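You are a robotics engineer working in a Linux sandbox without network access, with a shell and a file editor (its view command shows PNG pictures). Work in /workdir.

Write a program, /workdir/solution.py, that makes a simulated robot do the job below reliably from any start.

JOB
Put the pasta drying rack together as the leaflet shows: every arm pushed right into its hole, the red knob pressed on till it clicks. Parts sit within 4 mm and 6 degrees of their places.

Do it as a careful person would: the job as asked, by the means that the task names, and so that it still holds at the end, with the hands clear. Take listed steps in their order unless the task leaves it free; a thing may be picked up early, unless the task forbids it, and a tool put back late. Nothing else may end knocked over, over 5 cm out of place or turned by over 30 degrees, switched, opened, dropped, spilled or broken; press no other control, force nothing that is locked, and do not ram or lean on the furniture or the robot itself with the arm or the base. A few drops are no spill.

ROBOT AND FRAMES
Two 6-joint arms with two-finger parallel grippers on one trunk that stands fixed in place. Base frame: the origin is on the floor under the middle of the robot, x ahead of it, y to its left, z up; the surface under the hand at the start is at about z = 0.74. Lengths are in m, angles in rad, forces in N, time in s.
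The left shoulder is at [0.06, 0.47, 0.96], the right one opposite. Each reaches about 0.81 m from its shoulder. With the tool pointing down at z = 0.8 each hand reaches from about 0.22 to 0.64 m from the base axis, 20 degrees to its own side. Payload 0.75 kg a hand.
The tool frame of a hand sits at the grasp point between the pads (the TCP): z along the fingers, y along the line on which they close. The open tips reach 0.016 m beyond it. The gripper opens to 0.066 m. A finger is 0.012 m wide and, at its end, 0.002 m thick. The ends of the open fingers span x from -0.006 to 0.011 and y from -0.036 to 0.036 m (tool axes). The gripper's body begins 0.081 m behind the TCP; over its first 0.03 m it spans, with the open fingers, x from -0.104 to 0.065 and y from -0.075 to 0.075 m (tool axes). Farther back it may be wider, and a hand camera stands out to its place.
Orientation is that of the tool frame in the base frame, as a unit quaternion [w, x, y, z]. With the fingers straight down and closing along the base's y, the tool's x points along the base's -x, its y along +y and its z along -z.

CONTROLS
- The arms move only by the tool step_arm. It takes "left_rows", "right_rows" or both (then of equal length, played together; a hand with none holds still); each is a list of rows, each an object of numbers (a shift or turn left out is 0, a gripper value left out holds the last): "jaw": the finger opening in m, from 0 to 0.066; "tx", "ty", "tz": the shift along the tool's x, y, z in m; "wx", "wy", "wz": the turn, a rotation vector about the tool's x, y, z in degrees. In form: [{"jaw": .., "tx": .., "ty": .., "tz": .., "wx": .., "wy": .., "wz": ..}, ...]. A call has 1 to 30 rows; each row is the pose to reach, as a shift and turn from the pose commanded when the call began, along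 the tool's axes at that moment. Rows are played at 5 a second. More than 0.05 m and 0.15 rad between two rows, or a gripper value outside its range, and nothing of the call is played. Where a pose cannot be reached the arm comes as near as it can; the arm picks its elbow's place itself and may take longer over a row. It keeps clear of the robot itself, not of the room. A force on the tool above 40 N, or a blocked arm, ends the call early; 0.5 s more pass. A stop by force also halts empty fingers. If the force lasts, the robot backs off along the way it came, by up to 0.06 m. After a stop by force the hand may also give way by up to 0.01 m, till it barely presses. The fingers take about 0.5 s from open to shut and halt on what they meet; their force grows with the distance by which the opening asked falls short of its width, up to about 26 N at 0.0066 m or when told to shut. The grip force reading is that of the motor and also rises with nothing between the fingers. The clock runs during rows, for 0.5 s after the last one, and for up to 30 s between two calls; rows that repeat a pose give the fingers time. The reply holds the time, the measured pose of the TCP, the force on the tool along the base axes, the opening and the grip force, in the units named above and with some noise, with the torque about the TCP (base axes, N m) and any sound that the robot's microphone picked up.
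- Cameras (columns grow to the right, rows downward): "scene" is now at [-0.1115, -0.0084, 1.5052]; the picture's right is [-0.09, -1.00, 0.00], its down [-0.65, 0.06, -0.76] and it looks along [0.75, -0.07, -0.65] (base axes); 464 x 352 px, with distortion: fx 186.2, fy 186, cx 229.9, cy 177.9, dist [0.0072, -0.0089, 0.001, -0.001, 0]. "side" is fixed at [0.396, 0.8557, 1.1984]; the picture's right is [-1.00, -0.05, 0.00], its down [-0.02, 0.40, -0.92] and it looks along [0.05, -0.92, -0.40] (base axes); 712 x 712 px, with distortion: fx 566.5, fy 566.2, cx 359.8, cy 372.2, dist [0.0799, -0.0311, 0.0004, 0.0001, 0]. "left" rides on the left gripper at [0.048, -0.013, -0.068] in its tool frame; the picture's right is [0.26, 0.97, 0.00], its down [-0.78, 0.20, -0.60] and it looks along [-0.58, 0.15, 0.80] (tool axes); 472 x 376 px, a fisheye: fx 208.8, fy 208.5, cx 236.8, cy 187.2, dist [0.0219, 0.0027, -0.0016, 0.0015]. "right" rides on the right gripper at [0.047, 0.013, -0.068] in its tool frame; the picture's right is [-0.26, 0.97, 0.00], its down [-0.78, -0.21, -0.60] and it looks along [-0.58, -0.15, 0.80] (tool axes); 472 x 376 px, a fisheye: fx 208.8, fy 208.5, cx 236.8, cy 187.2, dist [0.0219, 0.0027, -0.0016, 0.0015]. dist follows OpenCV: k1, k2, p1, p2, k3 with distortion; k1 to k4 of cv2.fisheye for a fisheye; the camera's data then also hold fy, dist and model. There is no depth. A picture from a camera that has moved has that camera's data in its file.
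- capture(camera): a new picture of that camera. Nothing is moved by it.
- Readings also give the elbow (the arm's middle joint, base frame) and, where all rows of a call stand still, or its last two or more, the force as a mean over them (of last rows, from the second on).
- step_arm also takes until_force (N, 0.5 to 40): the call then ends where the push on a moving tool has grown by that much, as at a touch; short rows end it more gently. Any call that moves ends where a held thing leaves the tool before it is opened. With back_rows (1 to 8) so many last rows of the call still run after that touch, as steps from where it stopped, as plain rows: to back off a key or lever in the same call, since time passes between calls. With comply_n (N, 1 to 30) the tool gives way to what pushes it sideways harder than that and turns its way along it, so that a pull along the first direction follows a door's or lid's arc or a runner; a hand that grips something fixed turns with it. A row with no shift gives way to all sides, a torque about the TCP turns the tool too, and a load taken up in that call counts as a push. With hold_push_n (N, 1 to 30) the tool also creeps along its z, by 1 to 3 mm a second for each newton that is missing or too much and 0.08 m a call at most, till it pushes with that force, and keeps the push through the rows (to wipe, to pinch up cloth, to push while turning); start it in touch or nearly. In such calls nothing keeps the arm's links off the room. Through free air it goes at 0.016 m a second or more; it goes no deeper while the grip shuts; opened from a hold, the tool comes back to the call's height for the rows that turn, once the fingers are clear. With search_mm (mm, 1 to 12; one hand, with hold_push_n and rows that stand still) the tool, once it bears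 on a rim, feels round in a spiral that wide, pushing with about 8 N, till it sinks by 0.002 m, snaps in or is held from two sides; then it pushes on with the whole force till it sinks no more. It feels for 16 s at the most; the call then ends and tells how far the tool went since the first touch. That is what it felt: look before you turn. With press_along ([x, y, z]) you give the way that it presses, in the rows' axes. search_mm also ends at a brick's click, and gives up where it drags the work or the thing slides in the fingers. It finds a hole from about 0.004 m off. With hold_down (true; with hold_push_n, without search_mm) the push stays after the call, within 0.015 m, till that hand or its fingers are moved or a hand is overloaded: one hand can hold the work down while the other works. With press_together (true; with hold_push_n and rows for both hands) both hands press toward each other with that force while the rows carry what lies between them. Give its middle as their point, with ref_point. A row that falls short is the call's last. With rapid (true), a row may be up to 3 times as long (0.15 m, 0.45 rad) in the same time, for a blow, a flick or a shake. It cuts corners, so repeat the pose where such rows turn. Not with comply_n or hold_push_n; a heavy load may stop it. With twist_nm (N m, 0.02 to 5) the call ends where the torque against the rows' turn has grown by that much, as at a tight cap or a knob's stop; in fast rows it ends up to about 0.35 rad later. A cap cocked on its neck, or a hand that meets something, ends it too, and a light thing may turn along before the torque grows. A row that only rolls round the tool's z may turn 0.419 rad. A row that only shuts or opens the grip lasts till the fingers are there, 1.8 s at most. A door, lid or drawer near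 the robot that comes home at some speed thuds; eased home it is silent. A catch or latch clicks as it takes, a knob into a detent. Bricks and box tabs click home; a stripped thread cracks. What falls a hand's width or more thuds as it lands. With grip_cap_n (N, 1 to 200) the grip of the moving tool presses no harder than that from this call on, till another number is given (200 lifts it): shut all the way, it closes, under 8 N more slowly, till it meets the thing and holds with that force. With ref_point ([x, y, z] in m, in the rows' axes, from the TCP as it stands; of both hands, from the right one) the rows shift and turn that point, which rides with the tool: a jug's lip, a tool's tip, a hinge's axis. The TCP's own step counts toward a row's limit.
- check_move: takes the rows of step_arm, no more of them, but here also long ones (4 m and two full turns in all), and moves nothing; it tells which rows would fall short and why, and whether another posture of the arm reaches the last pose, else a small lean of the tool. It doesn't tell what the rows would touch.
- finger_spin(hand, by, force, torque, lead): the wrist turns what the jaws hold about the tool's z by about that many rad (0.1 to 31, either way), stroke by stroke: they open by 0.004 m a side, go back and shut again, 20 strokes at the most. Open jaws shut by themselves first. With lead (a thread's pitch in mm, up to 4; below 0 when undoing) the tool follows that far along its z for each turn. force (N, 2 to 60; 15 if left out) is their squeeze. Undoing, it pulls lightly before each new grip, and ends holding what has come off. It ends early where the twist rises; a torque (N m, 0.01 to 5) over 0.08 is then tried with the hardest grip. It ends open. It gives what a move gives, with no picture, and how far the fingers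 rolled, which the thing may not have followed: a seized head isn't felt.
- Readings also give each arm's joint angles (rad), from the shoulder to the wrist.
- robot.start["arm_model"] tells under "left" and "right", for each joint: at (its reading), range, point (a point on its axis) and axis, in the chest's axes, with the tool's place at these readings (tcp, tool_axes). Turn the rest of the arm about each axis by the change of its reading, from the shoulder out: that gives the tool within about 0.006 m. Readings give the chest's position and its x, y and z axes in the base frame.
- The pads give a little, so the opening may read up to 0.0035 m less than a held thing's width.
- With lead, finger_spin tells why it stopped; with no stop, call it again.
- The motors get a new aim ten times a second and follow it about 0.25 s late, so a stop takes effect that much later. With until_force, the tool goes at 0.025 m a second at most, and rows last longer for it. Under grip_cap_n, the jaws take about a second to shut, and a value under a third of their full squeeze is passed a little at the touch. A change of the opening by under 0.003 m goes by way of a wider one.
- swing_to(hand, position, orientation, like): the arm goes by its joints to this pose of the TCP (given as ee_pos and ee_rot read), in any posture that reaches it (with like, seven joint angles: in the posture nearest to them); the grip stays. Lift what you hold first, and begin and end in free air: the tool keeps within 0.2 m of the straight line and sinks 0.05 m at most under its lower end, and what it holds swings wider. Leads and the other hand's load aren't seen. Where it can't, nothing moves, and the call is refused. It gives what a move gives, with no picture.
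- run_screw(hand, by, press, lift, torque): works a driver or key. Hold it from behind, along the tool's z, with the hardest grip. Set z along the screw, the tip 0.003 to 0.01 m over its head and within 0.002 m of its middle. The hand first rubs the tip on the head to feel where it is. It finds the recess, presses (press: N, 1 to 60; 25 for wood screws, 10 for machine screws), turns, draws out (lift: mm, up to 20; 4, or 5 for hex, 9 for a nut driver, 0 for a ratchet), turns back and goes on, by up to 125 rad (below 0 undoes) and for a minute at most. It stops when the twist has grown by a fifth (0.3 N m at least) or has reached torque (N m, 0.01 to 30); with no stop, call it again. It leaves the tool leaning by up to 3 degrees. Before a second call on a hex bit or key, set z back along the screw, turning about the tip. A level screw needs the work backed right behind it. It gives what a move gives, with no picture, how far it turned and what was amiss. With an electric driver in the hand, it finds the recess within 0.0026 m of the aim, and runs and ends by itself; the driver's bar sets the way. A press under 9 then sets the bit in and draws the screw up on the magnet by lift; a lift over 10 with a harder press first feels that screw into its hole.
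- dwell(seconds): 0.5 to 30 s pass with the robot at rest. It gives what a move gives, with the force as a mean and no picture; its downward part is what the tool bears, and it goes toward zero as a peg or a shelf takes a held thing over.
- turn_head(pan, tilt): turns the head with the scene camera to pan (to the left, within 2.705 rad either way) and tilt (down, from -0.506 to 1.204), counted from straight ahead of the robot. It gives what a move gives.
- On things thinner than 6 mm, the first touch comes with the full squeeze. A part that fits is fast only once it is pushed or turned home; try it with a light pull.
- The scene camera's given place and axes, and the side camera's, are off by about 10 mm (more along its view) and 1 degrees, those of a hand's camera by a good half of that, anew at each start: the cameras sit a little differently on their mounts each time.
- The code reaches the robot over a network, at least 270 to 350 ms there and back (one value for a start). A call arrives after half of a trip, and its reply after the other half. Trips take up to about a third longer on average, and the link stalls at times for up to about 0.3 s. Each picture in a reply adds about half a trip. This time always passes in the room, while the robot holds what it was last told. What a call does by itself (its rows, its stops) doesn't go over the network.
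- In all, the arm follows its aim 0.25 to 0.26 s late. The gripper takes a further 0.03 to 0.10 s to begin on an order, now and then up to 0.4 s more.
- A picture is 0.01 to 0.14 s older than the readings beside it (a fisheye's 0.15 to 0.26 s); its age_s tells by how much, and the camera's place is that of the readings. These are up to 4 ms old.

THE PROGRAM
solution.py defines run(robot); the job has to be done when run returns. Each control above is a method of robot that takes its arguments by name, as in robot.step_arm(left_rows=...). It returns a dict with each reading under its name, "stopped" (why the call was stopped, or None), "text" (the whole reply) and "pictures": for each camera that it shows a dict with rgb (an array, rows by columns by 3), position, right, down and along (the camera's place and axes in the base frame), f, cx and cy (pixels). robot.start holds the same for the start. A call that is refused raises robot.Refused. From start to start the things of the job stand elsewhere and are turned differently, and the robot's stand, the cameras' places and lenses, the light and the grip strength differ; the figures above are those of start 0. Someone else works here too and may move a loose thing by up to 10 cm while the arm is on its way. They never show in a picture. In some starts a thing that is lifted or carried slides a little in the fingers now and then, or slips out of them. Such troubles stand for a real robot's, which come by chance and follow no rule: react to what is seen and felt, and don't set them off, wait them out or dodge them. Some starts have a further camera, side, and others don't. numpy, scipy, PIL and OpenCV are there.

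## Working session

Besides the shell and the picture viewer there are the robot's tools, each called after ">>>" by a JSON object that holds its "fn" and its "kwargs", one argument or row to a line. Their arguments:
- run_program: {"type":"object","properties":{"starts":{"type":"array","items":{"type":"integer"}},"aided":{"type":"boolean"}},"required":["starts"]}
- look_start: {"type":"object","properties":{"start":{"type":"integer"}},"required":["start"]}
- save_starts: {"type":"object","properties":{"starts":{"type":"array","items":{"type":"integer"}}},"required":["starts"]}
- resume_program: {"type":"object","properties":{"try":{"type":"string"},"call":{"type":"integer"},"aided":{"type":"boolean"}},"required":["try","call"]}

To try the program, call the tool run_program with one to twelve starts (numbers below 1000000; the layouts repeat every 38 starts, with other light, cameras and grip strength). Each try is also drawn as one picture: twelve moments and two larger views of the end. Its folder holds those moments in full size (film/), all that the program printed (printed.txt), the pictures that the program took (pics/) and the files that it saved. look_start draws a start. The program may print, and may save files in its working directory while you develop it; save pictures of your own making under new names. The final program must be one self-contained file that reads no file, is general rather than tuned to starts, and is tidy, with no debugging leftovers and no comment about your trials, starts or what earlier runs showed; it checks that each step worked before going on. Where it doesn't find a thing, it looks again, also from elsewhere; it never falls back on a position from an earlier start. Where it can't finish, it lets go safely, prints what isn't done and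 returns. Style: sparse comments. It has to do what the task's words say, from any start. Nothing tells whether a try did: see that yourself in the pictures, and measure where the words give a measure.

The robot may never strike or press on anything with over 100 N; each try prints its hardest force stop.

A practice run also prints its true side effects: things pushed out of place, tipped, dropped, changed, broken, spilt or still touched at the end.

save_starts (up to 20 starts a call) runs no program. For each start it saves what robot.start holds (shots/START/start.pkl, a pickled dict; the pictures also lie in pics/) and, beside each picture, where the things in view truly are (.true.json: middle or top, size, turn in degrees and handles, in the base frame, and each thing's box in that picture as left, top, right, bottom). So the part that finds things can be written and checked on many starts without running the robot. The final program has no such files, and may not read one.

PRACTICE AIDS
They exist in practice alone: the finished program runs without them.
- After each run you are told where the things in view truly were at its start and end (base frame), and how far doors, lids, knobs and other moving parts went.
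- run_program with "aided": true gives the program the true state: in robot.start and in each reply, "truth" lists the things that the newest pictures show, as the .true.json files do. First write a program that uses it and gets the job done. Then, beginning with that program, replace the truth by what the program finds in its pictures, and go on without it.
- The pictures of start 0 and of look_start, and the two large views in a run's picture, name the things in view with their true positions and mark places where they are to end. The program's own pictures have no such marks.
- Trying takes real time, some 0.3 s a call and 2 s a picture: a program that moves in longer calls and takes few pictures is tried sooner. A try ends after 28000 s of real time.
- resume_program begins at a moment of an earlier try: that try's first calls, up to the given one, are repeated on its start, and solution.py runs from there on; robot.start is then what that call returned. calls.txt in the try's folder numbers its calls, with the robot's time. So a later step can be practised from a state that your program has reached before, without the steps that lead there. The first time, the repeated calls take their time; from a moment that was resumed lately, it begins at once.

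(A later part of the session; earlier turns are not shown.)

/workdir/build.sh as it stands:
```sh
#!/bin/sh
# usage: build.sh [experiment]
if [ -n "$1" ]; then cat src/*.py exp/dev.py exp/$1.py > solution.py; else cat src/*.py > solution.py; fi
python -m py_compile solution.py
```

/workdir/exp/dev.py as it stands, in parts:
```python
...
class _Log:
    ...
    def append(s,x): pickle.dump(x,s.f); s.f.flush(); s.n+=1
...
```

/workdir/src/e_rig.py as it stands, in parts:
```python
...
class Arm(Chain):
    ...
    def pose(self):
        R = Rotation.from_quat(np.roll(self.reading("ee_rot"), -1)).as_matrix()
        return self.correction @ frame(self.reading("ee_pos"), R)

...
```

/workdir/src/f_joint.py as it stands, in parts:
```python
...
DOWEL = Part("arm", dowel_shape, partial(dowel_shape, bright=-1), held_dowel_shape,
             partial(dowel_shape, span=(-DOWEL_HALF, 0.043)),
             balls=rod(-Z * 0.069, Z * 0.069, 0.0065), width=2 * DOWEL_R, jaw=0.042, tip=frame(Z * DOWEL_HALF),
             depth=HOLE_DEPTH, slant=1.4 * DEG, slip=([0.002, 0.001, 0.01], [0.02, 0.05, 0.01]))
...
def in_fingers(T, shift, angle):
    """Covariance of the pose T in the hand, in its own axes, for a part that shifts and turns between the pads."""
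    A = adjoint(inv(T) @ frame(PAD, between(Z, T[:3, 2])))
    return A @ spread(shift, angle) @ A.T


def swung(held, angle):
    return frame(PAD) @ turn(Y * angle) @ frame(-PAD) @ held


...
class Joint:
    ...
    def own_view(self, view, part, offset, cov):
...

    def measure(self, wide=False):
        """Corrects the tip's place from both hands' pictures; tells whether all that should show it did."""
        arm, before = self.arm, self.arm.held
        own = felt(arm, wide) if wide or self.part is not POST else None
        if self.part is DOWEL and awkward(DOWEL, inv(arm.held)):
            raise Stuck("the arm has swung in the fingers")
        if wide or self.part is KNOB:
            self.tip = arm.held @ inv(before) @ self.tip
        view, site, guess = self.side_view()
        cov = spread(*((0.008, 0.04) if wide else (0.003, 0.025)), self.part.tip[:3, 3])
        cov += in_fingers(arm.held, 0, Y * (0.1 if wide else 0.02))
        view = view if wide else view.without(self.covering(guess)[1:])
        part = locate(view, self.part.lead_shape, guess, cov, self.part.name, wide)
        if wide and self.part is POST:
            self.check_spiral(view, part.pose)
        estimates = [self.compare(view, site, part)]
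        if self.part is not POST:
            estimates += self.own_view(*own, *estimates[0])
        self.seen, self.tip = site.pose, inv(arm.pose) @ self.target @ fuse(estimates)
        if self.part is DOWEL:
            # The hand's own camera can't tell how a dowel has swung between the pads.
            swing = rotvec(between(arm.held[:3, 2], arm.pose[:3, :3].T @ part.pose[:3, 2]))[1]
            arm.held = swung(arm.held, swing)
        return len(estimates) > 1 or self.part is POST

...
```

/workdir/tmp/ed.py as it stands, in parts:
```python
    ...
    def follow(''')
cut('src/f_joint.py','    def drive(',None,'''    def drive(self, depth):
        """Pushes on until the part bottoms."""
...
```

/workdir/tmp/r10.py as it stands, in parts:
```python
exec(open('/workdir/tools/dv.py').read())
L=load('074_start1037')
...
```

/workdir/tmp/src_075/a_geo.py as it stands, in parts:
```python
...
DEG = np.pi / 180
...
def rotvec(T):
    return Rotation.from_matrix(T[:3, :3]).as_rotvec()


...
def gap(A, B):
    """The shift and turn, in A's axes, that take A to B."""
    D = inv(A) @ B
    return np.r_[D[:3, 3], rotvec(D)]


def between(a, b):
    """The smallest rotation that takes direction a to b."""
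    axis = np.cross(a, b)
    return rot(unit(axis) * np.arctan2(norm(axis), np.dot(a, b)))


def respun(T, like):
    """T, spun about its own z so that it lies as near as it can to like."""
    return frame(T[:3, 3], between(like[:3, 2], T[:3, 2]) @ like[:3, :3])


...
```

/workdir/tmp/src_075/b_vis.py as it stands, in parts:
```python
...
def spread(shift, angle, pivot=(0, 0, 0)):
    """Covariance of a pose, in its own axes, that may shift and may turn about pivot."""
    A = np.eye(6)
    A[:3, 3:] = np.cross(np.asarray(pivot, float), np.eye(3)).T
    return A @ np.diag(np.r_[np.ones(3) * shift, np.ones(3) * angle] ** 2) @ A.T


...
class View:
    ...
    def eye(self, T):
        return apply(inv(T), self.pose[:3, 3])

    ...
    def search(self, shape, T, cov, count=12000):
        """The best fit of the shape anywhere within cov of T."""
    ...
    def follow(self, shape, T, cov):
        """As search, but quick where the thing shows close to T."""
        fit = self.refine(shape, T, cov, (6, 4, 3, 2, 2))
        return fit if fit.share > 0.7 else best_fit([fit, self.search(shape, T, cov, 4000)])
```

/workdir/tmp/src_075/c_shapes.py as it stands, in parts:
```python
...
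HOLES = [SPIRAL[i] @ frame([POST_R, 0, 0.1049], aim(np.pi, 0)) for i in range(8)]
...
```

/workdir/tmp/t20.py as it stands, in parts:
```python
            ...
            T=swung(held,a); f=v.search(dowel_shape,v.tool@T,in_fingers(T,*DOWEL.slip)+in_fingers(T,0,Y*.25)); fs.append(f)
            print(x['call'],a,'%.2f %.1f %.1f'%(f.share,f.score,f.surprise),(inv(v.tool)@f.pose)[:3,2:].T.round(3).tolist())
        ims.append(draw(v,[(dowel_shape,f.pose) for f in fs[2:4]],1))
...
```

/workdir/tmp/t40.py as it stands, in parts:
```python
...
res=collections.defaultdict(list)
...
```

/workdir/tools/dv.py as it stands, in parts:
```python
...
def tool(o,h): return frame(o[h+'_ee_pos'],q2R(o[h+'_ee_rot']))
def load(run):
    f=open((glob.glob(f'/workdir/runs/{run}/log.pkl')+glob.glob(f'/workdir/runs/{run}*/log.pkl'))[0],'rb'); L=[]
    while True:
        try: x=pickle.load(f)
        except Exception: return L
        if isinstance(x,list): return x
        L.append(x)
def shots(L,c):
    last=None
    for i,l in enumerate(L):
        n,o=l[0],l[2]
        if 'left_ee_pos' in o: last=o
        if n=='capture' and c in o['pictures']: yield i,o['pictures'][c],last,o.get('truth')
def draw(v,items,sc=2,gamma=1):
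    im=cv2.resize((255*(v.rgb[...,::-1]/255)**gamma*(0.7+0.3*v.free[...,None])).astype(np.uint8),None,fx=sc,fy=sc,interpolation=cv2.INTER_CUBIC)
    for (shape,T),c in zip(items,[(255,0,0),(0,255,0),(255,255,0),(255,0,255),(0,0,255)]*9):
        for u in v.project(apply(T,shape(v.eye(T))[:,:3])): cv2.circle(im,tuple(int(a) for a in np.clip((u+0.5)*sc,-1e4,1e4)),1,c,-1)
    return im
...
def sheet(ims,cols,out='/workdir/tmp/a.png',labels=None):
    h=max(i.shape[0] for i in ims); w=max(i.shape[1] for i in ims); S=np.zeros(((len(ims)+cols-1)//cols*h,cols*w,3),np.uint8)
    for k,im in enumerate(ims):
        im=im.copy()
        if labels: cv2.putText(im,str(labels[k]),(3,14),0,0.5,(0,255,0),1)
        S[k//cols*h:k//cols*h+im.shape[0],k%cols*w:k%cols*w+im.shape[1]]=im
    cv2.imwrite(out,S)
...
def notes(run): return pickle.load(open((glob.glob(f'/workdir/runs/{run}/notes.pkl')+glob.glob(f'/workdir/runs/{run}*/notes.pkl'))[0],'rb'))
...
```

```bash
cd /workdir && awk '$1>=280 && $1<=365' runs/076_start1123/dev.txt | grep -v creep | cut -c1-200; echo; awk '$1>=150 && $1<=215' runs/076_start1120/dev.txt | grep -E "gauge|progress|TROUBLE" | cut -c1-200;  echo; awk '$1>=150 && $1<=245' runs/076_start1124/dev.txt | grep -E "gauge|progress|TROUBLE" | cut -c1-200
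```

```text
 281   gripped right arm 0.0107 [ 0.2 -0.  -0.4 -0.2  0.   0. ]
 283    see held arm 0.82 7 [ 1.8 -1.7  5.8 -3.7 -4.8 -0. ]
 290    see held arm 0.90 0 [-0.1 -0.1 -0.6  0.  -0.4 -0. ]
 291    see arm 0.88 6 [ 12.8   5.9  -1.1   3.3 -18.5  -0. ]
 291      cmp 0.81 0.88 [-12.9   2.1 -39.    3.7 -19.1   0. ] sd [ 0.7 10.1  2.4  1.7  0.3] read [ -1.9   0.4 -33.7   0.1  -0.6]
 291    see hole 0.63 18 [ 8.2 28.9 27.  12.8 -3.1  1.8]
 293    wider held arm 0.55 0.87 6.2 14.9 [-2.4  0.1 -1.1  0.1 17.3 -0. ] [ 0.2 -0.6  2.1  0.2 -0.3 -0. ]
 294      cmp 0.81 0.93 [  0.7  -0.9 -11.9   0.1  -0.2   0. ] sd [1.9 9.4 1.2 1.3 0.4] read [  1.5   0.3 -12.9  -0.1  -0.3]
 294    see hole 0.44 4 [ 2.1 13.  10.1  5.2 -0.4 -3.3]
 296    wider held arm 0.49 0.88 3.6 15.4 [-2.3  0.1 -0.8 -0.3 17.1  0. ] [ 0.3 -0.6  5.3  0.6  0.2 -0. ]
 297      cmp 0.80 0.93 [  1.4  -0.6 -13.8   0.6  -0.    0. ] sd [1.9 9.4 1.3 1.3 0.4] read [  1.8  -0.5 -14.1   0.1   0. ]
 297    see hole 0.45 3 [-0.1 13.9  9.4  6.   1.6 -2.7]
 299    wider held arm 0.56 0.86 6.9 15.6 [ 0.3  0.5  1.5 -1.  18.3 -0.1] [ 0.2 -0.2  2.8  0.2 -0.  -0. ]
 300      cmp 0.80 0.94 [ -0.2  -0.5 -12.5   0.1   0.1   0. ] sd [1.8 9.3 1.3 1.3 0.4] read [ -1.2  -0.3 -12.4   0.1   0. ]
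 300    see hole 0.48 2 [-1.4  9.2  5.8  3.   2.  -1.8]
 300      cmp 0.48 0.86 [  3.6   1.5 -14.7  -1.6   3.2   0. ] sd [5.8 1.4 5.4 1.4 5.2] read [ -1.2  -0.3 -12.4   0.1   0. ]
 310    progress [2.  5.3] [ 0.2 -1.4] 33N {0: 29.1, 1: 29.1, 2: 0.8} [2]
 313    wider held arm 0.55 0.86 6.2 14.8 [-3.3 -0.4 -1.6 -1.3 19.  -0. ] [ 0.4 -0.5  3.9  0.3  0.2 -0. ]
 314      cmp 0.83 0.93 [ -1.1   0.7 -15.    0.8   0.1   0. ] sd [1.7 9.3 1.3 1.3 0.3] read [ -0.3  -0.1 -14.3  -0.1   0.2]
 314    see hole 0.46 3 [-5.  13.2  8.9  4.4  2.7 -1.9]
 316    wider held arm 0.56 0.86 6.8 15.7 [-3.3 -0.3 -3.  -1.4 18.2 -0.1] [-0.3  0.1 -0.5  0.6  0.5  0. ]
 317      cmp 0.83 0.94 [ -0.1  -1.  -11.5   0.3   0.2   0. ] sd [1.8 9.4 1.3 1.3 0.3] read [ -0.3  -0.3 -11.3   0.1   0.1]
 317    see hole 0.52 5 [-7.2 17.6 10.3  7.   3.9 -3. ]
 319    wider held arm 0.50 0.87 3.7 15.1 [-3.8 -0.5 -2.9 -1.4 16.6 -0. ] [ 0.4 -0.8  4.2  0.5  0.  -0. ]
 320      cmp 0.81 0.93 [  0.4  -0.7 -14.4   0.2   0.1   0. ] sd [1.8 9.4 1.4 1.3 0.3] read [  0.4  -0.4 -14.4  -0.2   0.1]
 320    see hole 0.57 13 [-4.1 25.3 19.8 12.2  2.   0.4]
 322    wider held arm 0.56 0.86 5.4 15.4 [-2.5 -0.2 -0.1 -2.1 16.7 -0. ] [ 0.5 -0.8  6.2  0.2 -0.4 -0. ]
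 323      cmp 0.84 0.94 [  0.6   0.2 -14.6   0.2  -0.1   0. ] sd [1.7 9.4 1.5 1.3 0.3] read [  0.6   0.2 -14.4  -0.   -0.1]
 323    see hole 0.50 9 [-4.6 22.9 16.6 10.4  2.3  1. ]
 331    progress [1.9 4.3] [ 1.4 -2.2] 33N {0: 29.1, 1: 28.5, 2: 0.9} [2]
 334    wider held arm 0.50 0.84 4.4 15.0 [ 0.1  0.6  0.8 -2.4 16.8 -0.1] [ 0.3 -0.5  4.4  0.4 -0.2 -0. ]
 335      cmp 0.83 0.95 [  0.7   0.7 -13.1   0.    0.    0. ] sd [1.7 9.3 1.4 1.3 0.3] read [  0.3   1.1 -13.3   0.1   0. ]
 335    see hole 0.49 5 [-7.5 19.4 12.4  8.3  3.6 -1. ]
 337    wider held arm 0.56 0.89 5.5 16.3 [-3.3 -0.6 -2.9 -2.3 15.6  0. ] [ 0.4 -0.7  4.2  0.5 -0.  -0. ]
 338      cmp 0.83 0.96 [ -0.5  -2.1 -14.4   0.3   0.1   0. ] sd [1.7 9.5 1.4 1.3 0.3] read [ -0.1  -0.5 -14.    0.1  -0.2]
 338    see hole 0.41 0 [-0.1  1.8  0.4  0.6  0.9  0.1]
 340    wider held arm 0.58 0.85 7.3 15.0 [-3.9 -0.7 -4.4 -1.4 12.2 -0. ] [ 0.3 -0.5  2.4  0.4  0.1 -0. ]
 341      cmp 0.82 0.96 [ -0.9  -2.7 -10.9   0.4  -0.1   0. ] sd [1.7 9.6 1.2 1.3 0.3] read [ -1.9  -2.2 -11.6   0.    0. ]
 341    see hole 0.63 9 [-12.7  20.6  12.5   8.9   6.8  -2.7]
 341      cmp 0.63 0.85 [  4.2  -1.9 -10.9  -1.7   8.9   0. ] sd [5.4 2.  4.  2.2 5.3] read [ -1.9  -2.2 -11.6   0.    0. ]
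 352    progress [5.2 2.4] [-0.4 -0.9] 33N {0: 28.6, 1: 28.3, 2: 4.8} [1]
 354    progress [13.6  0.1] [-0.3  0.5] 33N {0: 28.5, 1: 28.4, 2: 13.0} [0]
 357    progress [29.3  3.8] [-0.8  0.7] 4N {0: 28.1, 1: 28.3, 2: 28.7} [2]
 359    progress [31.7  6.1] [-0.2  0.4] 2N {0: 28.9, 1: 28.4, 2: 28.7} [3]
 361    progress [35.8  7.8] [0.8 0.7] 3N {0: 28.7, 1: 29.2, 2: 28.5} [3]

 150    progress [29.   3.1] [-0.2  0.4] 3N {0: 28.4} [2]
 152    progress [32.7  4.3] [1.3 0.8] 3N {0: 28.4} [2]
 154    progress [41.3  4.1] [ 1.1 -1.1] 19N {0: 29.0} [2]
 160   gauge 0 26.6 {0: 29.4}
 170   gauge 0 26.7 {0: 28.6}
 180   gauge 0 26.2 {0: 28.8}
 189 TROUBLE Trouble("arm 1 wouldn't go right in") [('set_dowel', 1922), ('seat_dowel', 1911)]
 200   gauge 0 27.5 {0: 28.8}

 162    progress [7.4 0. ] [ 0.3 -0.1] 33N {0: 7.4} [0]
 165    progress [29.8  3. ] [-0.   2.1] 2N {0: 29.2} [2]
 167    progress [32.7  4.1] [0.7 2.4] 2N {0: 29.2} [2]
 169    progress [36.   5.4] [1.2 2.7] 3N {0: 28.2} [2]
 175   gauge 0 26.7 {0: 28.7}
 186   gauge 0 26.8 {0: 28.7}
 196   gauge 0 26.8 {0: 28.9}
 207 TROUBLE Trouble("arm 1 wouldn't go right in") [('set_dowel', 1922), ('seat_dowel', 1911)]
 220   gauge 0 27.6 {0: 28.7}
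```

```bash
cd /workdir && cat > tmp/r11.py <<'EOF'
exec(open('/workdir/tools/dv.py').read())
L=load('076_start1123'); N=pickle.load(open('/workdir/runs/076_start1123/notes.pkl','rb'))
def mm(x): return (np.asarray(x)*np.repeat([1000,1/DEG],3)[:len(x)]).round(1)
ims=[]
for n in N:
    if n['tag']=='held arm' and n['call'] in (283,290,293,296,313):
        v=View(L[n['call']][2]['pictures']['right'],n['cam']); v.free=np.unpackbits(n['free'])[:v.free.size].reshape(v.free.shape).astype(np.float32)
        T=n['prior']; res=[]
        for sx,sz in ((.004,.01),(.008,.015)):
            f=v.search(dowel_shape,T,spread([sx,.001,sz],[.02,.02,.01])); res.append(f)
            print(n['call'],'%.2f %.1f %.1f'%(f.share,f.score,f.surprise),mm(gap(T,f.pose)),'| logged %.2f'%n['share'],mm(gap(T,n['T'])))
        ims.append(draw(v,[(dowel_shape,n['T']),(dowel_shape,res[-1].pose)],1))
v=View(L[294][2]['pictures']['left']); ims.append(draw(v,[],1))
sheet(ims,3)
EOF
python3 tmp/r11.py
```

```text
283 0.82 6.5 9.2 [ 2.  -1.3 10.3 -4.3 -1.3  0. ] | logged 0.82 [ 1.8 -1.7  5.8 -3.7 -4.8 -0. ]
283 0.78 6.1 8.3 [ 3.7 -0.9 12.3 -4.2 -1.3 -0. ] | logged 0.82 [ 1.8 -1.7  5.8 -3.7 -4.8 -0. ]
290 0.93 17.7 0.0 [-0.4 -0.1 -0.5 -0.  -0.1  0. ] | logged 0.90 [-0.1 -0.1 -0.6  0.  -0.4 -0. ]
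290 0.93 17.6 0.0 [ 0.1 -0.  -0.  -0.  -0.1 -0. ] | logged 0.90 [-0.1 -0.1 -0.6  0.  -0.4 -0. ]
293 0.82 8.2 7.0 [  1.3   1.6 -11.    3.5   1.1   0. ] | logged 0.87 [-2.4  0.1 -1.1  0.1 17.3 -0. ]
293 0.85 9.1 6.9 [  2.1   1.7 -10.7   3.5   1.1   0. ] | logged 0.87 [-2.4  0.1 -1.1  0.1 17.3 -0. ]
296 0.86 9.3 7.0 [  2.1   1.7 -10.1   3.3   1.3   0. ] | logged 0.88 [-2.3  0.1 -0.8 -0.3 17.1  0. ]
296 0.89 10.3 6.8 [ 2.8  1.9 -9.8  3.3  1.2  0. ] | logged 0.88 [-2.3  0.1 -0.8 -0.3 17.1  0. ]
313 0.94 11.2 7.3 [  0.9   1.6 -12.8   3.5   1.3   0. ] | logged 0.86 [-3.3 -0.4 -1.6 -1.3 19.  -0. ]
313 0.94 11.7 6.9 [  1.    1.6 -12.8   3.5   1.2   0. ] | logged 0.86 [-3.3 -0.4 -1.6 -1.3 19.  -0. ]
```

View /workdir/tmp/a.png

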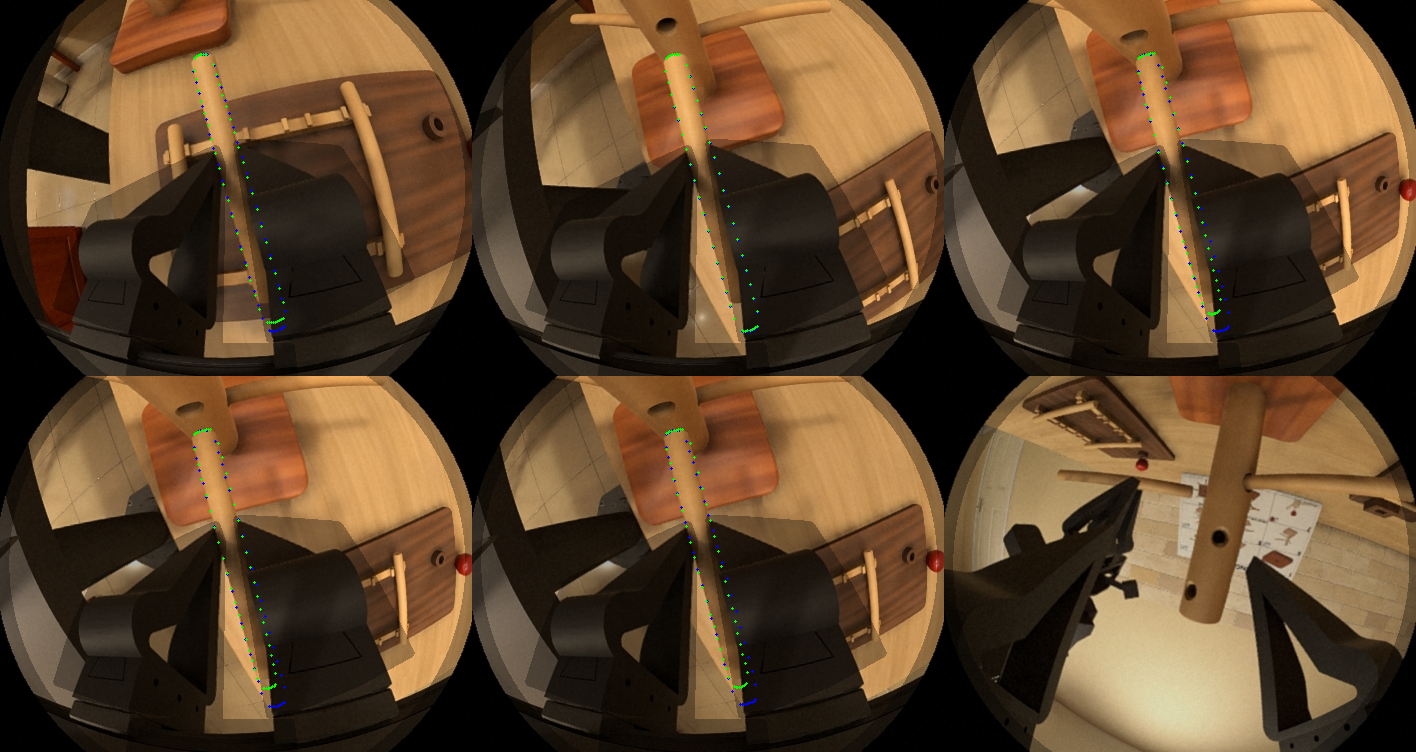

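```bash
cd /workdir && python3 - <<'EOF'
f='src/f_joint.py'; s=open(f).read()
old=s[s.index("        if self.part is DOWEL:\n            # The hand's own camera"):s.index("        return len(estimates) > 1")]
s=s.replace(old,"        if self.part is DOWEL:\n            self.note_swing(own[0], part.pose)\n")
new='''    def note_swing(self, own_view, seen):
        """Only the watcher can tell how a dowel has swung between the pads; its own hand then tells how it has slid."""
        arm = self.arm
        swing = rotvec(between(arm.held[:3, 2], arm.pose[:3, :3].T @ seen[:3, 2]))[1]
        arm.held = swung(arm.held, swing)
        if abs(swing) > 0.1:
            T, cov = own_view.tool @ arm.held, in_fingers(arm.held, [0.003, 0.002, 0.015], [0.06, 0.01, 0.01])
            arm.held = inv(own_view.tool) @ respun(own_view.search(dowel_shape, T, cov).pose, T)

    def measure(self'''
s=s.replace("    def measure(self",new); open(f,'w').write(s)
EOF
cat > tmp/r12.py <<'EOF'
exec(open('/workdir/tools/dv.py').read())
L=load('076_start1123'); N=pickle.load(open('/workdir/runs/076_start1123/notes.pkl','rb'))
def mm(x): return (np.asarray(x)*np.repeat([1000,1/DEG],3)[:len(x)]).round(1)
S=pickle.load(open('/workdir/runs/076_start1123/states.pkl','rb')); st=pickle.loads(S[max(k for k in S if k<283)])[2]; mount=st['arms'][1]['mount']
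def view(n):
    v=View(L[n['call']][2]['pictures']['right'],n['cam']); v.free=np.unpackbits(n['free'])[:v.free.size].reshape(v.free.shape).astype(np.float32); v.tool=v.pose@inv(mount); return v
H={n['call']:n for n in N if n['tag']=='held arm'}; O={n['call']:n for n in N if n['tag']=='hole'}
v=view(H[290]); held=inv(v.tool)@H[290]['T']; print(mm(gap(np.eye(4),held)))
held=swung(held,18*DEG); print(mm(gap(np.eye(4),held)),mm(gap(np.eye(4),inv(view(H[293]).tool)@H[293]['prior'])))
held=inv(view(H[293]).tool)@H[293]['prior']
T,cov=v.tool@held,in_fingers(held,[0.003,0.002,0.015],[0.06,0.01,0.01]); f=v.search(dowel_shape,T,cov); held=inv(v.tool)@respun(f.pose,T); print('refit',f.share,mm(gap(np.eye(4),held)))
for c in (293,296,299,313,316,319,322):
    v=view(H[c]); f=v.follow(dowel_shape,v.tool@held,in_fingers(held,*DOWEL.slip)/3); held=inv(v.tool)@respun(f.pose,v.tool@held)
    # the post in the same picture, guessed from the dowel
    o=O[c]; old=H[c]['T']; guess=v.tool@held@inv(old)@o['prior']; w=view(o)
    g=w.follow(partial(rack_shape,count=2),guess,o['cov'])
    print(c,'%.2f'%f.share,mm(gap(np.eye(4),held)),'post %.2f (was %.2f)'%(g.share,o['share']),mm(gap(np.eye(4),inv(g.pose@HOLES[2])@v.tool@held@DOWEL.tip))[:3])
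EOF
python3 tmp/r12.py
```

```text
[ -4.6   1.8  -0.3  75.7  -5.6 161.8]
[ -4.9   1.8   2.4  99.7  -5.2 147.5] [ -4.9   1.8   2.4  99.6  -5.2 147.6]
refit 0.7968964194479429 [   3.9    0.5    9.6 -100.2    0.5 -149.3]
293 0.68 [  -2.2    0.4    7.6  -99.1    0.6 -150.1] post 0.78 (was 0.44) [-1.6 -3.9  0.1]
296 0.82 [  -4.     0.4    7.1  -98.7    0.6 -150.4] post 0.77 (was 0.45) [-0.3 -3.2 -3.5]
299 0.79 [  -1.6    0.3    8.4  -98.5    0.7 -150.6] post 0.66 (was 0.48) [-6.  -3.4 -2.6]
313 0.95 [ -14.9    0.3    2.6  -97.4    0.7 -151.3] post 0.87 (was 0.46) [  2.1  -2.2 -14.8]
316 0.92 [ -14.9    0.3    2.7  -97.4    0.7 -151.3] post 0.81 (was 0.52) [  3.4  -3.1 -10.9]
319 0.92 [ -14.9    0.3    2.8  -97.4    0.8 -151.3] post 0.85 (was 0.57) [  3.5  -3.1 -13.9]
322 0.91 [ -14.9    0.3    2.9  -97.3    0.8 -151.4] post 0.83 (was 0.50) [  4.   -1.7 -13.9]
```

```bash
cd /workdir && ./build.sh full
```

```text
(no output)
```

>>> {"fn": "run_program", "kwargs": {
  "starts": [1125,1126,1127,1128,1129,1130,1131,1132,1133,1134,1135,1136],
  "aided": true
}}

```text
start 1125: the program ran to its end; ended at 1213 s after 819 calls; force stops 0; side effects: none; picture: runs/077_start1125/film.png
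truly, at the start (base frame, m): rack foot middle [0.415, -0.066, 0.753], turned 38.0 degrees; rack post middle [0.656, -0.019, 0.862], turned -149.0 degrees; drying arm middle [0.312, 0.21, 0.77], turned -85.0 degrees; drying arm middle [0.372, -0.378, 0.77], turned -85.0 degrees; drying arm middle [0.359, 0.215, 0.77], turned -85.0 degrees; drying arm middle [0.42, -0.374, 0.77], turned -85.0 degrees; drying arm middle [0.407, 0.219, 0.77], turned -85.0 degrees; drying arm middle [0.467, -0.37, 0.77], turned -85.0 degrees; drying arm middle [0.455, 0.224, 0.77], turned -85.0 degrees; drying arm middle [0.515, -0.366, 0.77], turned -85.0 degrees; top knob middle [0.59, -0.293, 0.773], turned -101.0 degrees; drying board middle [0.437, 0.222, 0.756], turned -85.0 degrees; drying board middle [0.495, -0.367, 0.754], turned -85.0 degrees
truly, at the end (base frame, m): rack foot middle [0.456, -0.005, 0.753], turned 61.0 degrees; rack post middle [0.456, -0.005, 0.867], turned -119.0 degrees; drying arm middle [0.521, 0.012, 0.865], turned 15.0 degrees; drying arm middle [0.424, -0.063, 0.848], turned 61.0 degrees; drying arm middle [0.438, 0.059, 0.964], turned -74.0 degrees; drying arm middle [0.398, 0.026, 0.881], turned -28.0 degrees; drying arm middle [0.392, -0.022, 0.931], turned 15.0 degrees; drying arm middle [0.514, -0.037, 0.947], turned 150.0 degrees; drying arm middle [0.474, -0.069, 0.898], turned 106.0 degrees; drying arm middle [0.488, 0.054, 0.914], turned -118.0 degrees; top knob middle [0.456, -0.005, 1.0], turned -129.0 degrees; drying board middle [0.495, -0.367, 0.754], turned -85.0 degrees
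The rack is put together.

start 1126: the program ran to its end; ended at 1122 s after 699 calls; force stops 0; side effects: none; picture: runs/077_start1126/film.png
truly, at the start (base frame, m): rack foot middle [0.463, -0.111, 0.753], turned 108.0 degrees; rack post middle [0.318, 0.054, 0.862], turned 103.0 degrees; drying arm middle [0.319, 0.221, 0.77], turned -96.0 degrees; drying arm middle [0.301, -0.37, 0.77], turned -90.0 degrees; drying arm middle [0.367, 0.215, 0.77], turned -96.0 degrees; drying arm middle [0.349, -0.37, 0.77], turned -90.0 degrees; drying arm middle [0.414, 0.21, 0.77], turned -96.0 degrees; drying arm middle [0.397, -0.37, 0.77], turned -90.0 degrees; drying arm middle [0.462, 0.204, 0.77], turned -96.0 degrees; drying arm middle [0.445, -0.37, 0.77], turned -90.0 degrees; top knob middle [0.611, -0.363, 0.761], turned -164.0 degrees; drying board middle [0.444, 0.207, 0.756], turned -96.0 degrees; drying board middle [0.425, -0.37, 0.754], turned -90.0 degrees
truly, at the end (base frame, m): rack foot middle [0.461, -0.025, 0.753], turned 17.0 degrees; rack post middle [0.461, -0.025, 0.867], turned 17.0 degrees; drying arm middle [0.48, -0.089, 0.881], turned -74.0 degrees; drying arm middle [0.52, -0.056, 0.931], turned 152.0 degrees; drying arm middle [0.443, 0.039, 0.947], turned -74.0 degrees; drying arm middle [0.431, -0.084, 0.964], turned 62.0 degrees; drying arm middle [0.398, -0.043, 0.914], turned -164.0 degrees; drying arm middle [0.403, 0.006, 0.865], turned -28.0 degrees; drying arm middle [0.525, -0.007, 0.848], turned -164.0 degrees; drying arm middle [0.493, 0.033, 0.898], turned -119.0 degrees; top knob middle [0.461, -0.025, 1.0], turned -73.0 degrees; drying board middle [0.425, -0.37, 0.754], turned -90.0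 degrees
The rack is put together.

start 1127: the program ran to its end; ended at 1190 s after 730 calls; force stops 0; side effects: none; picture: runs/077_start1127/film.png
truly, at the start (base frame, m): rack foot middle [0.589, 0.064, 0.753], turned -166.0 degrees; rack post middle [0.309, 0.078, 0.862], turned 120.0 degrees; drying arm middle [0.358, 0.276, 0.77], turned -88.0 degrees; drying arm middle [0.338, -0.298, 0.77], turned -96.0 degrees; drying arm middle [0.406, 0.278, 0.77], turned -88.0 degrees; drying arm middle [0.386, -0.302, 0.77], turned -96.0 degrees; drying arm middle [0.454, 0.279, 0.77], turned -88.0 degrees; drying arm middle [0.434, -0.307, 0.77], turned -96.0 degrees; drying arm middle [0.502, 0.281, 0.77], turned -88.0 degrees; drying arm middle [0.481, -0.312, 0.77], turned -96.0 degrees; top knob middle [0.707, -0.278, 0.758], turned -84.0 degrees; drying board middle [0.484, 0.281, 0.756], turned -88.0 degrees; drying board middle [0.461, -0.31, 0.754], turned -96.0 degrees
truly, at the end (base frame, m): rack foot middle [0.464, -0.007, 0.753], turned 102.0 degrees; rack post middle [0.464, -0.007, 0.867], turned 12.0 degrees; drying arm middle [0.528, 0.006, 0.848], turned 12.0 degrees; drying arm middle [0.408, 0.028, 0.865], turned -32.0 degrees; drying arm middle [0.476, -0.073, 0.881], turned -79.0 degrees; drying arm middle [0.498, 0.05, 0.898], turned -121.0 degrees; drying arm middle [0.399, -0.021, 0.914], turned 12.0 degrees; drying arm middle [0.426, -0.062, 0.964], turned -124.0 degrees; drying arm middle [0.451, 0.058, 0.947], turned -79.0 degrees; drying arm middle [0.52, -0.043, 0.931], turned -32.0 degrees; top knob middle [0.464, -0.007, 1.0], turned 88.0 degrees; drying board middle [0.465, -0.309, 0.754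], turned -96.0 degrees; drying board middle [0.484, 0.281, 0.756], turned -88.0 degrees
The rack is put together.

start 1128: the program ran to its end; ended at 1127 s after 722 calls; force stops 0; side effects: none; picture: runs/077_start1128/film.png
truly, at the start (base frame, m): rack foot middle [0.479, 0.072, 0.753], turned -61.0 degrees; rack post middle [0.306, 0.171, 0.862], turned 121.0 degrees; drying arm middle [0.338, 0.326, 0.77], turned -93.0 degrees; drying arm middle [0.325, -0.238, 0.77], turned -92.0 degrees; drying arm middle [0.386, 0.323, 0.77], turned -93.0 degrees; drying arm middle [0.373, -0.24, 0.77], turned -92.0 degrees; drying arm middle [0.434, 0.321, 0.77], turned -93.0 degrees; drying arm middle [0.421, -0.242, 0.77], turned -92.0 degrees; drying arm middle [0.482, 0.319, 0.77], turned -93.0 degrees; drying arm middle [0.469, -0.244, 0.77], turned -92.0 degrees; top knob middle [0.621, -0.19, 0.761], turned 121.0 degrees; drying board middle [0.464, 0.32, 0.756], turned -93.0 degrees; drying board middle [0.449, -0.243, 0.754], turned -92.0 degrees
truly, at the end (base frame, m): rack foot middle [0.462, -0.003, 0.753], turned -165.0 degrees; rack post middle [0.462, -0.004, 0.867], turned 15.0 degrees; drying arm middle [0.477, -0.068, 0.881], turned -77.0 degrees; drying arm middle [0.404, 0.028, 0.865], turned -29.0 degrees; drying arm middle [0.397, -0.019, 0.914], turned -167.0 degrees; drying arm middle [0.519, -0.036, 0.931], turned 150.0 degrees; drying arm middle [0.527, 0.012, 0.848], turned 14.0 degrees; drying arm middle [0.495, 0.054, 0.898], turned -119.0 degrees; drying arm middle [0.447, 0.061, 0.947], turned 103.0 degrees; drying arm middle [0.429, -0.061, 0.964], turned -120.0 degrees; top knob middle [0.462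, -0.004, 1.0], turned 123.0 degrees; drying board middle [0.461, 0.32, 0.756], turned -92.0 degrees; drying board middle [0.45, -0.243, 0.754], turned -92.0 degrees
The rack is put together.

start 1129: the program ran to its end; ended at 1205 s after 766 calls; force stops 0; side effects: none; picture: runs/077_start1129/film.png
truly, at the start (base frame, m): rack foot middle [0.479, 0.056, 0.753], turned -96.0 degrees; rack post middle [0.661, 0.163, 0.862], turned 86.0 degrees; drying arm middle [0.312, 0.261, 0.77], turned -82.0 degrees; drying arm middle [0.327, -0.294, 0.77], turned -97.0 degrees; drying arm middle [0.36, 0.267, 0.77], turned -82.0 degrees; drying arm middle [0.374, -0.3, 0.77], turned -97.0 degrees; drying arm middle [0.407, 0.273, 0.77], turned -82.0 degrees; drying arm middle [0.422, -0.306, 0.77], turned -97.0 degrees; drying arm middle [0.455, 0.28, 0.77], turned -82.0 degrees; drying arm middle [0.469, -0.312, 0.77], turned -97.0 degrees; top knob middle [0.595, -0.385, 0.773], turned 179.0 degrees; drying board middle [0.437, 0.277, 0.756], turned -82.0 degrees; drying board middle [0.449, -0.31, 0.754], turned -97.0 degrees
truly, at the end (base frame, m): rack foot middle [0.457, -0.001, 0.753], turned -163.0 degrees; rack post middle [0.458, -0.001, 0.867], turned 17.0 degrees; drying arm middle [0.521, 0.02, 0.848], turned 18.0 degrees; drying arm middle [0.487, 0.059, 0.898], turned -116.0 degrees; drying arm middle [0.439, 0.063, 0.947], turned 107.0 degrees; drying arm middle [0.516, -0.032, 0.931], turned 152.0 degrees; drying arm middle [0.394, -0.022, 0.914], turned -161.0 degrees; drying arm middle [0.398, 0.029, 0.864], turned -26.0 degrees; drying arm middle [0.476, -0.064, 0.881], turned 106.0 degrees; drying arm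 middle [0.428, -0.06, 0.964], turned -117.0 degrees; top knob middle [0.458, -0.001, 1.0], turned 24.0 degrees; drying board middle [0.452, -0.31, 0.754], turned -97.0 degrees; drying board middle [0.437, 0.277, 0.756], turned -82.0 degrees
The rack is put together.

start 1130: the program ran to its end; ended at 1124 s after 725 calls; force stops 0; side effects: none; picture: runs/077_start1130/film.png
truly, at the start (base frame, m): rack foot middle [0.53, -0.04, 0.753], turned 92.0 degrees; rack post middle [0.456, 0.124, 0.862], turned -46.0 degrees; drying arm middle [0.281, 0.271, 0.77], turned -89.0 degrees; drying arm middle [0.301, -0.32, 0.77], turned -90.0 degrees; drying arm middle [0.329, 0.272, 0.77], turned -89.0 degrees; drying arm middle [0.349, -0.32, 0.77], turned -90.0 degrees; drying arm middle [0.377, 0.272, 0.77], turned -89.0 degrees; drying arm middle [0.397, -0.32, 0.77], turned -90.0 degrees; drying arm middle [0.425, 0.273, 0.77], turned -89.0 degrees; drying arm middle [0.445, -0.32, 0.77], turned -90.0 degrees; top knob middle [0.555, -0.375, 0.773], turned 158.0 degrees; drying board middle [0.407, 0.273, 0.756], turned -89.0 degrees; drying board middle [0.425, -0.32, 0.754], turned -90.0 degrees
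truly, at the end (base frame, m): rack foot middle [0.463, -0.007, 0.753], turned 58.0 degrees; rack post middle [0.463, -0.006, 0.867], turned -122.0 degrees; drying arm middle [0.528, 0.008, 0.865], turned 13.0 degrees; drying arm middle [0.43, -0.064, 0.848], turned 60.0 degrees; drying arm middle [0.479, -0.071, 0.898], turned -76.0 degrees; drying arm middle [0.408, 0.03, 0.881], turned -33.0 degrees; drying arm middle [0.45, 0.058, 0.964], turned 102.0 degrees; drying arm middle [0.497, 0.051, 0.914], turned -121.0 degrees; drying arm middle [0.398, -0.021, 0.93], turned -167.0 degrees; drying arm middle [0.519, -0.043, 0.947], turned -33.0 degrees; top knob middle [0.463, -0.006, 1.0], turned 124.0 degrees; drying board middle [0.426, -0.32, 0.754], turned -90.0 degrees; drying board middle [0.405, 0.273, 0.756], turned -89.0 degrees
The rack is put together.

start 1131: the program ran to its end; ended at 1316 s after 832 calls; force stops 0; side effects: none; picture: runs/077_start1131/film.png
truly, at the start (base frame, m): rack foot middle [0.399, -0.035, 0.753], turned 67.0 degrees; rack post middle [0.273, 0.133, 0.862], turned -136.0 degrees; drying arm middle [0.308, 0.274, 0.77], turned -89.0 degrees; drying arm middle [0.301, -0.32, 0.77], turned -90.0 degrees; drying arm middle [0.356, 0.275, 0.77], turned -89.0 degrees; drying arm middle [0.349, -0.32, 0.77], turned -90.0 degrees; drying arm middle [0.404, 0.276, 0.77], turned -89.0 degrees; drying arm middle [0.397, -0.32, 0.77], turned -90.0 degrees; drying arm middle [0.452, 0.277, 0.77], turned -89.0 degrees; drying arm middle [0.445, -0.32, 0.77], turned -90.0 degrees; top knob middle [0.554, -0.26, 0.773], turned -56.0 degrees; drying board middle [0.434, 0.277, 0.756], turned -89.0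 degrees; drying board middle [0.425, -0.32, 0.754], turned -90.0 degrees
truly, at the end (base frame, m): rack foot middle [0.462, -0.003, 0.753], turned 57.0 degrees; rack post middle [0.462, -0.003, 0.867], turned -123.0 degrees; drying arm middle [0.527, 0.01, 0.865], turned 11.0 degrees; drying arm middle [0.426, -0.059, 0.848], turned 58.0 degrees; drying arm middle [0.447, 0.062, 0.964], turned -77.0 degrees; drying arm middle [0.407, 0.034, 0.881], turned -34.0 degrees; drying arm middle [0.396, -0.014, 0.931], turned -170.0 degrees; drying arm middle [0.497, 0.054, 0.914], turned -122.0 degrees; drying arm middle [0.474, -0.068, 0.898], turned -79.0 degrees; drying arm middle [0.518, -0.038, 0.947], turned 148.0 degrees; top knob middle [0.462, -0.003, 1.0], turned -91.0 degrees; drying board middle [0.426, -0.32, 0.754], turned -90.0 degrees; drying board middle [0.433, 0.277, 0.756], turned -89.0 degrees
The rack is put together.

start 1132: the program ran to its end; ended at 1026 s after 676 calls; force stops 0; side effects: none; picture: runs/077_start1132/film.png
truly, at the start (base frame, m): rack foot middle [0.433, 0.023, 0.753], turned -39.0 degrees; rack post middle [0.514, 0.197, 0.862], turned 94.0 degrees; drying arm middle [0.349, 0.33, 0.77], turned -90.0 degrees; drying arm middle [0.375, -0.248, 0.77], turned -97.0 degrees; drying arm middle [0.397, 0.33, 0.77], turned -90.0 degrees; drying arm middle [0.423, -0.253, 0.77], turned -97.0 degrees; drying arm middle [0.445, 0.33, 0.77], turned -90.0 degrees; drying arm middle [0.471, -0.259, 0.77], turned -97.0 degrees; drying arm middle [0.493, 0.33, 0.77], turned -90.0 degrees; drying arm middle [0.518, -0.264, 0.77], turned -97.0 degrees; top knob middle [0.623, -0.289, 0.773], turned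 30.0 degrees; drying board middle [0.475, 0.33, 0.756], turned -90.0 degrees; drying board middle [0.498, -0.262, 0.754], turned -97.0 degrees
truly, at the end (base frame, m): rack foot middle [0.468, -0.002, 0.753], turned -164.0 degrees; rack post middle [0.468, -0.002, 0.867], turned 16.0 degrees; drying arm middle [0.532, 0.014, 0.848], turned 14.0 degrees; drying arm middle [0.41, 0.03, 0.865], turned -29.0 degrees; drying arm middle [0.484, -0.066, 0.881], turned -76.0 degrees; drying arm middle [0.5, 0.056, 0.898], turned -118.0 degrees; drying arm middle [0.404, -0.019, 0.914], turned -165.0 degrees; drying arm middle [0.436, -0.06, 0.964], turned -119.0 degrees; drying arm middle [0.449, 0.061, 0.947], turned 107.0 degrees; drying arm middle [0.526, -0.034, 0.93], turned -29.0 degrees; top knob middle [0.468, -0.002, 1.0], turned 17.0 degrees; drying board middle [0.474, 0.33, 0.756], turned -90.0 degrees
The rack is put together.

start 1133: the program ran to its end; ended at 1091 s after 720 calls; force stops 0; side effects: none; picture: runs/077_start1133/film.png
truly, at the start (base frame, m): rack foot middle [0.359, 0.084, 0.753], turned 66.0 degrees; rack post middle [0.541, 0.228, 0.862], turned 101.0 degrees; drying arm middle [0.297, 0.365, 0.77], turned -86.0 degrees; drying arm middle [0.277, -0.209, 0.77], turned -93.0 degrees; drying arm middle [0.345, 0.368, 0.77], turned -86.0 degrees; drying arm middle [0.325, -0.212, 0.77], turned -93.0 degrees; drying arm middle [0.392, 0.371, 0.77], turned -86.0 degrees; drying arm middle [0.373, -0.215, 0.77], turned -93.0 degrees; drying arm middle [0.44, 0.374, 0.77], turned -86.0 degrees; drying arm middle [0.421, -0.217, 0.77], turned -93.0 degrees; top knob middle [0.545, -0.197, 0.773],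 turned -114.0 degrees; drying board middle [0.422, 0.373, 0.756], turned -86.0 degrees; drying board middle [0.401, -0.216, 0.754], turned -93.0 degrees
truly, at the end (base frame, m): rack foot middle [0.454, 0.014, 0.753], turned 14.0 degrees; rack post middle [0.454, 0.014, 0.867], turned 14.0 degrees; drying arm middle [0.469, -0.05, 0.881], turned -76.0 degrees; drying arm middle [0.396, 0.047, 0.865], turned -30.0 degrees; drying arm middle [0.39, -0.003, 0.914], turned -165.0 degrees; drying arm middle [0.42, -0.043, 0.964], turned 60.0 degrees; drying arm middle [0.518, 0.029, 0.848], turned 13.0 degrees; drying arm middle [0.486, 0.072, 0.898], turned 61.0 degrees; drying arm middle [0.438, 0.078, 0.947], turned 104.0 degrees; drying arm middle [0.511, -0.018, 0.931], turned -29.0 degrees; top knob middle [0.454, 0.014, 1.0], turned -161.0 degrees; drying board middle [0.42, 0.373, 0.756], turned -86.0 degrees; drying board middle [0.402, -0.216, 0.754], turned -93.0 degrees
The rack is put together.

start 1134: the program ran to its end; ended at 1227 s after 775 calls; force stops 0; side effects: none; picture: runs/077_start1134/film.png
truly, at the start (base frame, m): rack foot middle [0.411, -0.027, 0.753], turned 94.0 degrees; rack post middle [0.446, 0.202, 0.862], turned 54.0 degrees; drying arm middle [0.299, 0.33, 0.77], turned -90.0 degrees; drying arm middle [0.301, -0.27, 0.77], turned -90.0 degrees; drying arm middle [0.347, 0.33, 0.77], turned -90.0 degrees; drying arm middle [0.349, -0.27, 0.77], turned -90.0 degrees; drying arm middle [0.395, 0.33, 0.77], turned -90.0 degrees; drying arm middle [0.397, -0.27, 0.77], turned -90.0 degrees; drying arm middle [0.443, 0.33, 0.77], turned -90.0 degrees; drying arm middle [0.445, -0.27, 0.77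], turned -90.0 degrees; top knob middle [0.554, -0.338, 0.773], turned 177.0 degrees; drying board middle [0.425, -0.27, 0.754], turned -90.0 degrees; drying board middle [0.425, 0.33, 0.756], turned -90.0 degrees
truly, at the end (base frame, m): rack foot middle [0.459, 0.004, 0.753], turned 20.0 degrees; rack post middle [0.459, 0.004, 0.867], turned 20.0 degrees; drying arm middle [0.522, 0.025, 0.848], turned 19.0 degrees; drying arm middle [0.398, 0.03, 0.865], turned -24.0 degrees; drying arm middle [0.481, -0.059, 0.881], turned -70.0 degrees; drying arm middle [0.486, 0.065, 0.897], turned 66.0 degrees; drying arm middle [0.397, -0.019, 0.914], turned -160.0 degrees; drying arm middle [0.52, -0.022, 0.931], turned 157.0 degrees; drying arm middle [0.436, 0.066, 0.947], turned 110.0 degrees; drying arm middle [0.433, -0.057, 0.964], turned -113.0 degrees; top knob middle [0.459, 0.004, 1.0], turned -58.0 degrees; drying board middle [0.424, 0.33, 0.756], turned -90.0 degrees; drying board middle [0.427, -0.27, 0.754], turned -90.0 degrees
The rack is put together.

start 1135: the program ran to its end; ended at 1171 s after 751 calls; force stops 0; side effects: none; picture: runs/077_start1135/film.png
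truly, at the start (base frame, m): rack foot middle [0.534, -0.106, 0.753], turned -36.0 degrees; rack post middle [0.645, 0.06, 0.862], turned -87.0 degrees; drying arm middle [0.324, 0.2, 0.77], turned -83.0 degrees; drying arm middle [0.341, -0.362, 0.77], turned -90.0 degrees; drying arm middle [0.372, 0.205, 0.77], turned -83.0 degrees; drying arm middle [0.389, -0.361, 0.77], turned -90.0 degrees; drying arm middle [0.419, 0.211, 0.77], turned -83.0 degrees; drying arm middle [0.437, -0.361, 0.77], turned -90.0 degrees; drying arm middle [0.467, 0.217, 0.77], turned -83.0 degrees; drying arm middle [0.485, -0.361, 0.77], turned -90.0 degrees; top knob middle [0.614, -0.296, 0.773], turned -18.0 degrees; drying board middle [0.449, 0.215, 0.756], turned -83.0 degrees; drying board middle [0.465, -0.361, 0.754], turned -90.0 degrees
truly, at the end (base frame, m): rack foot middle [0.466, -0.009, 0.753], turned -28.0 degrees; rack post middle [0.467, -0.009, 0.867], turned -118.0 degrees; drying arm middle [0.531, 0.009, 0.865], turned 15.0 degrees; drying arm middle [0.435, -0.067, 0.848], turned 62.0 degrees; drying arm middle [0.447, 0.055, 0.964], turned -73.0 degrees; drying arm middle [0.406, 0.022, 0.881], turned -26.0 degrees; drying arm middle [0.404, -0.029, 0.931], turned -162.0 degrees; drying arm middle [0.526, -0.038, 0.947], turned 154.0 degrees; drying arm middle [0.484, -0.073, 0.897], turned 105.0 degrees; drying arm middle [0.497, 0.05, 0.914], turned -117.0 degrees; top knob middle [0.467, -0.009, 1.0], turned 59.0 degrees; drying board middle [0.465, -0.361, 0.754], turned -90.0 degrees
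The rack is put together.

start 1136: the program ran to its end; ended at 240 s after 138 calls; force stops 0; side effects: none; picture: runs/077_start1136/film.png
truly, at the start (base frame, m): rack foot middle [0.547, 0.029, 0.753], turned 177.0 degrees; rack post middle [0.325, 0.338, 0.862], turned 131.0 degrees; drying arm middle [0.399, 0.28, 0.77], turned -90.0 degrees; drying arm middle [0.397, -0.26, 0.77], turned -111.0 degrees; drying arm middle [0.447, 0.28, 0.77], turned -90.0 degrees; drying arm middle [0.442, -0.277, 0.77], turned -111.0 degrees; drying arm middle [0.495, 0.28, 0.77], turned -90.0 degrees; drying arm middle [0.487, -0.294, 0.77], turned -111.0 degrees; drying arm middle [0.543, 0.28, 0.77], turned -90.0 degrees; drying arm middle [0.531, -0.311, 0.77], turned -111.0 degrees; top knob middle [0.597, -0.406, 0.773], turned 172.0 degrees; drying board middle [0.525, 0.28, 0.756], turned -90.0 degrees; drying board middle [0.513, -0.304, 0.754], turned -111.0 degrees
truly, at the end (base frame, m): rack foot middle [0.624, 0.018, 0.753], turned 176.0 degrees; rack post middle [0.624, 0.018, 0.867], turned 86.0 degrees; drying arm middle [0.399, 0.28, 0.77], turned -90.0 degrees; drying arm middle [0.397, -0.26, 0.77], turned -111.0 degrees; drying arm middle [0.447, 0.28, 0.77], turned -90.0 degrees; drying arm middle [0.442, -0.277, 0.77], turned -111.0 degrees; drying arm middle [0.495, 0.28, 0.77], turned -90.0 degrees; drying arm middle [0.487, -0.294, 0.77], turned -111.0 degrees; drying arm middle [0.543, 0.28, 0.77], turned -90.0 degrees; drying arm middle [0.531, -0.311, 0.77], turned -111.0 degrees; top knob middle [0.597, -0.406, 0.773], turned 172.0 degrees; drying board middle [0.513, -0.304, 0.754], turned -111.0 degrees
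Stopped because the rack is out of reach. Not done: fitting arm 1, fitting arm 2, fitting arm 3, fitting arm 4, fitting arm 5, fitting arm 6, fitting arm 7, fitting arm 8, pressing on the knob.
```

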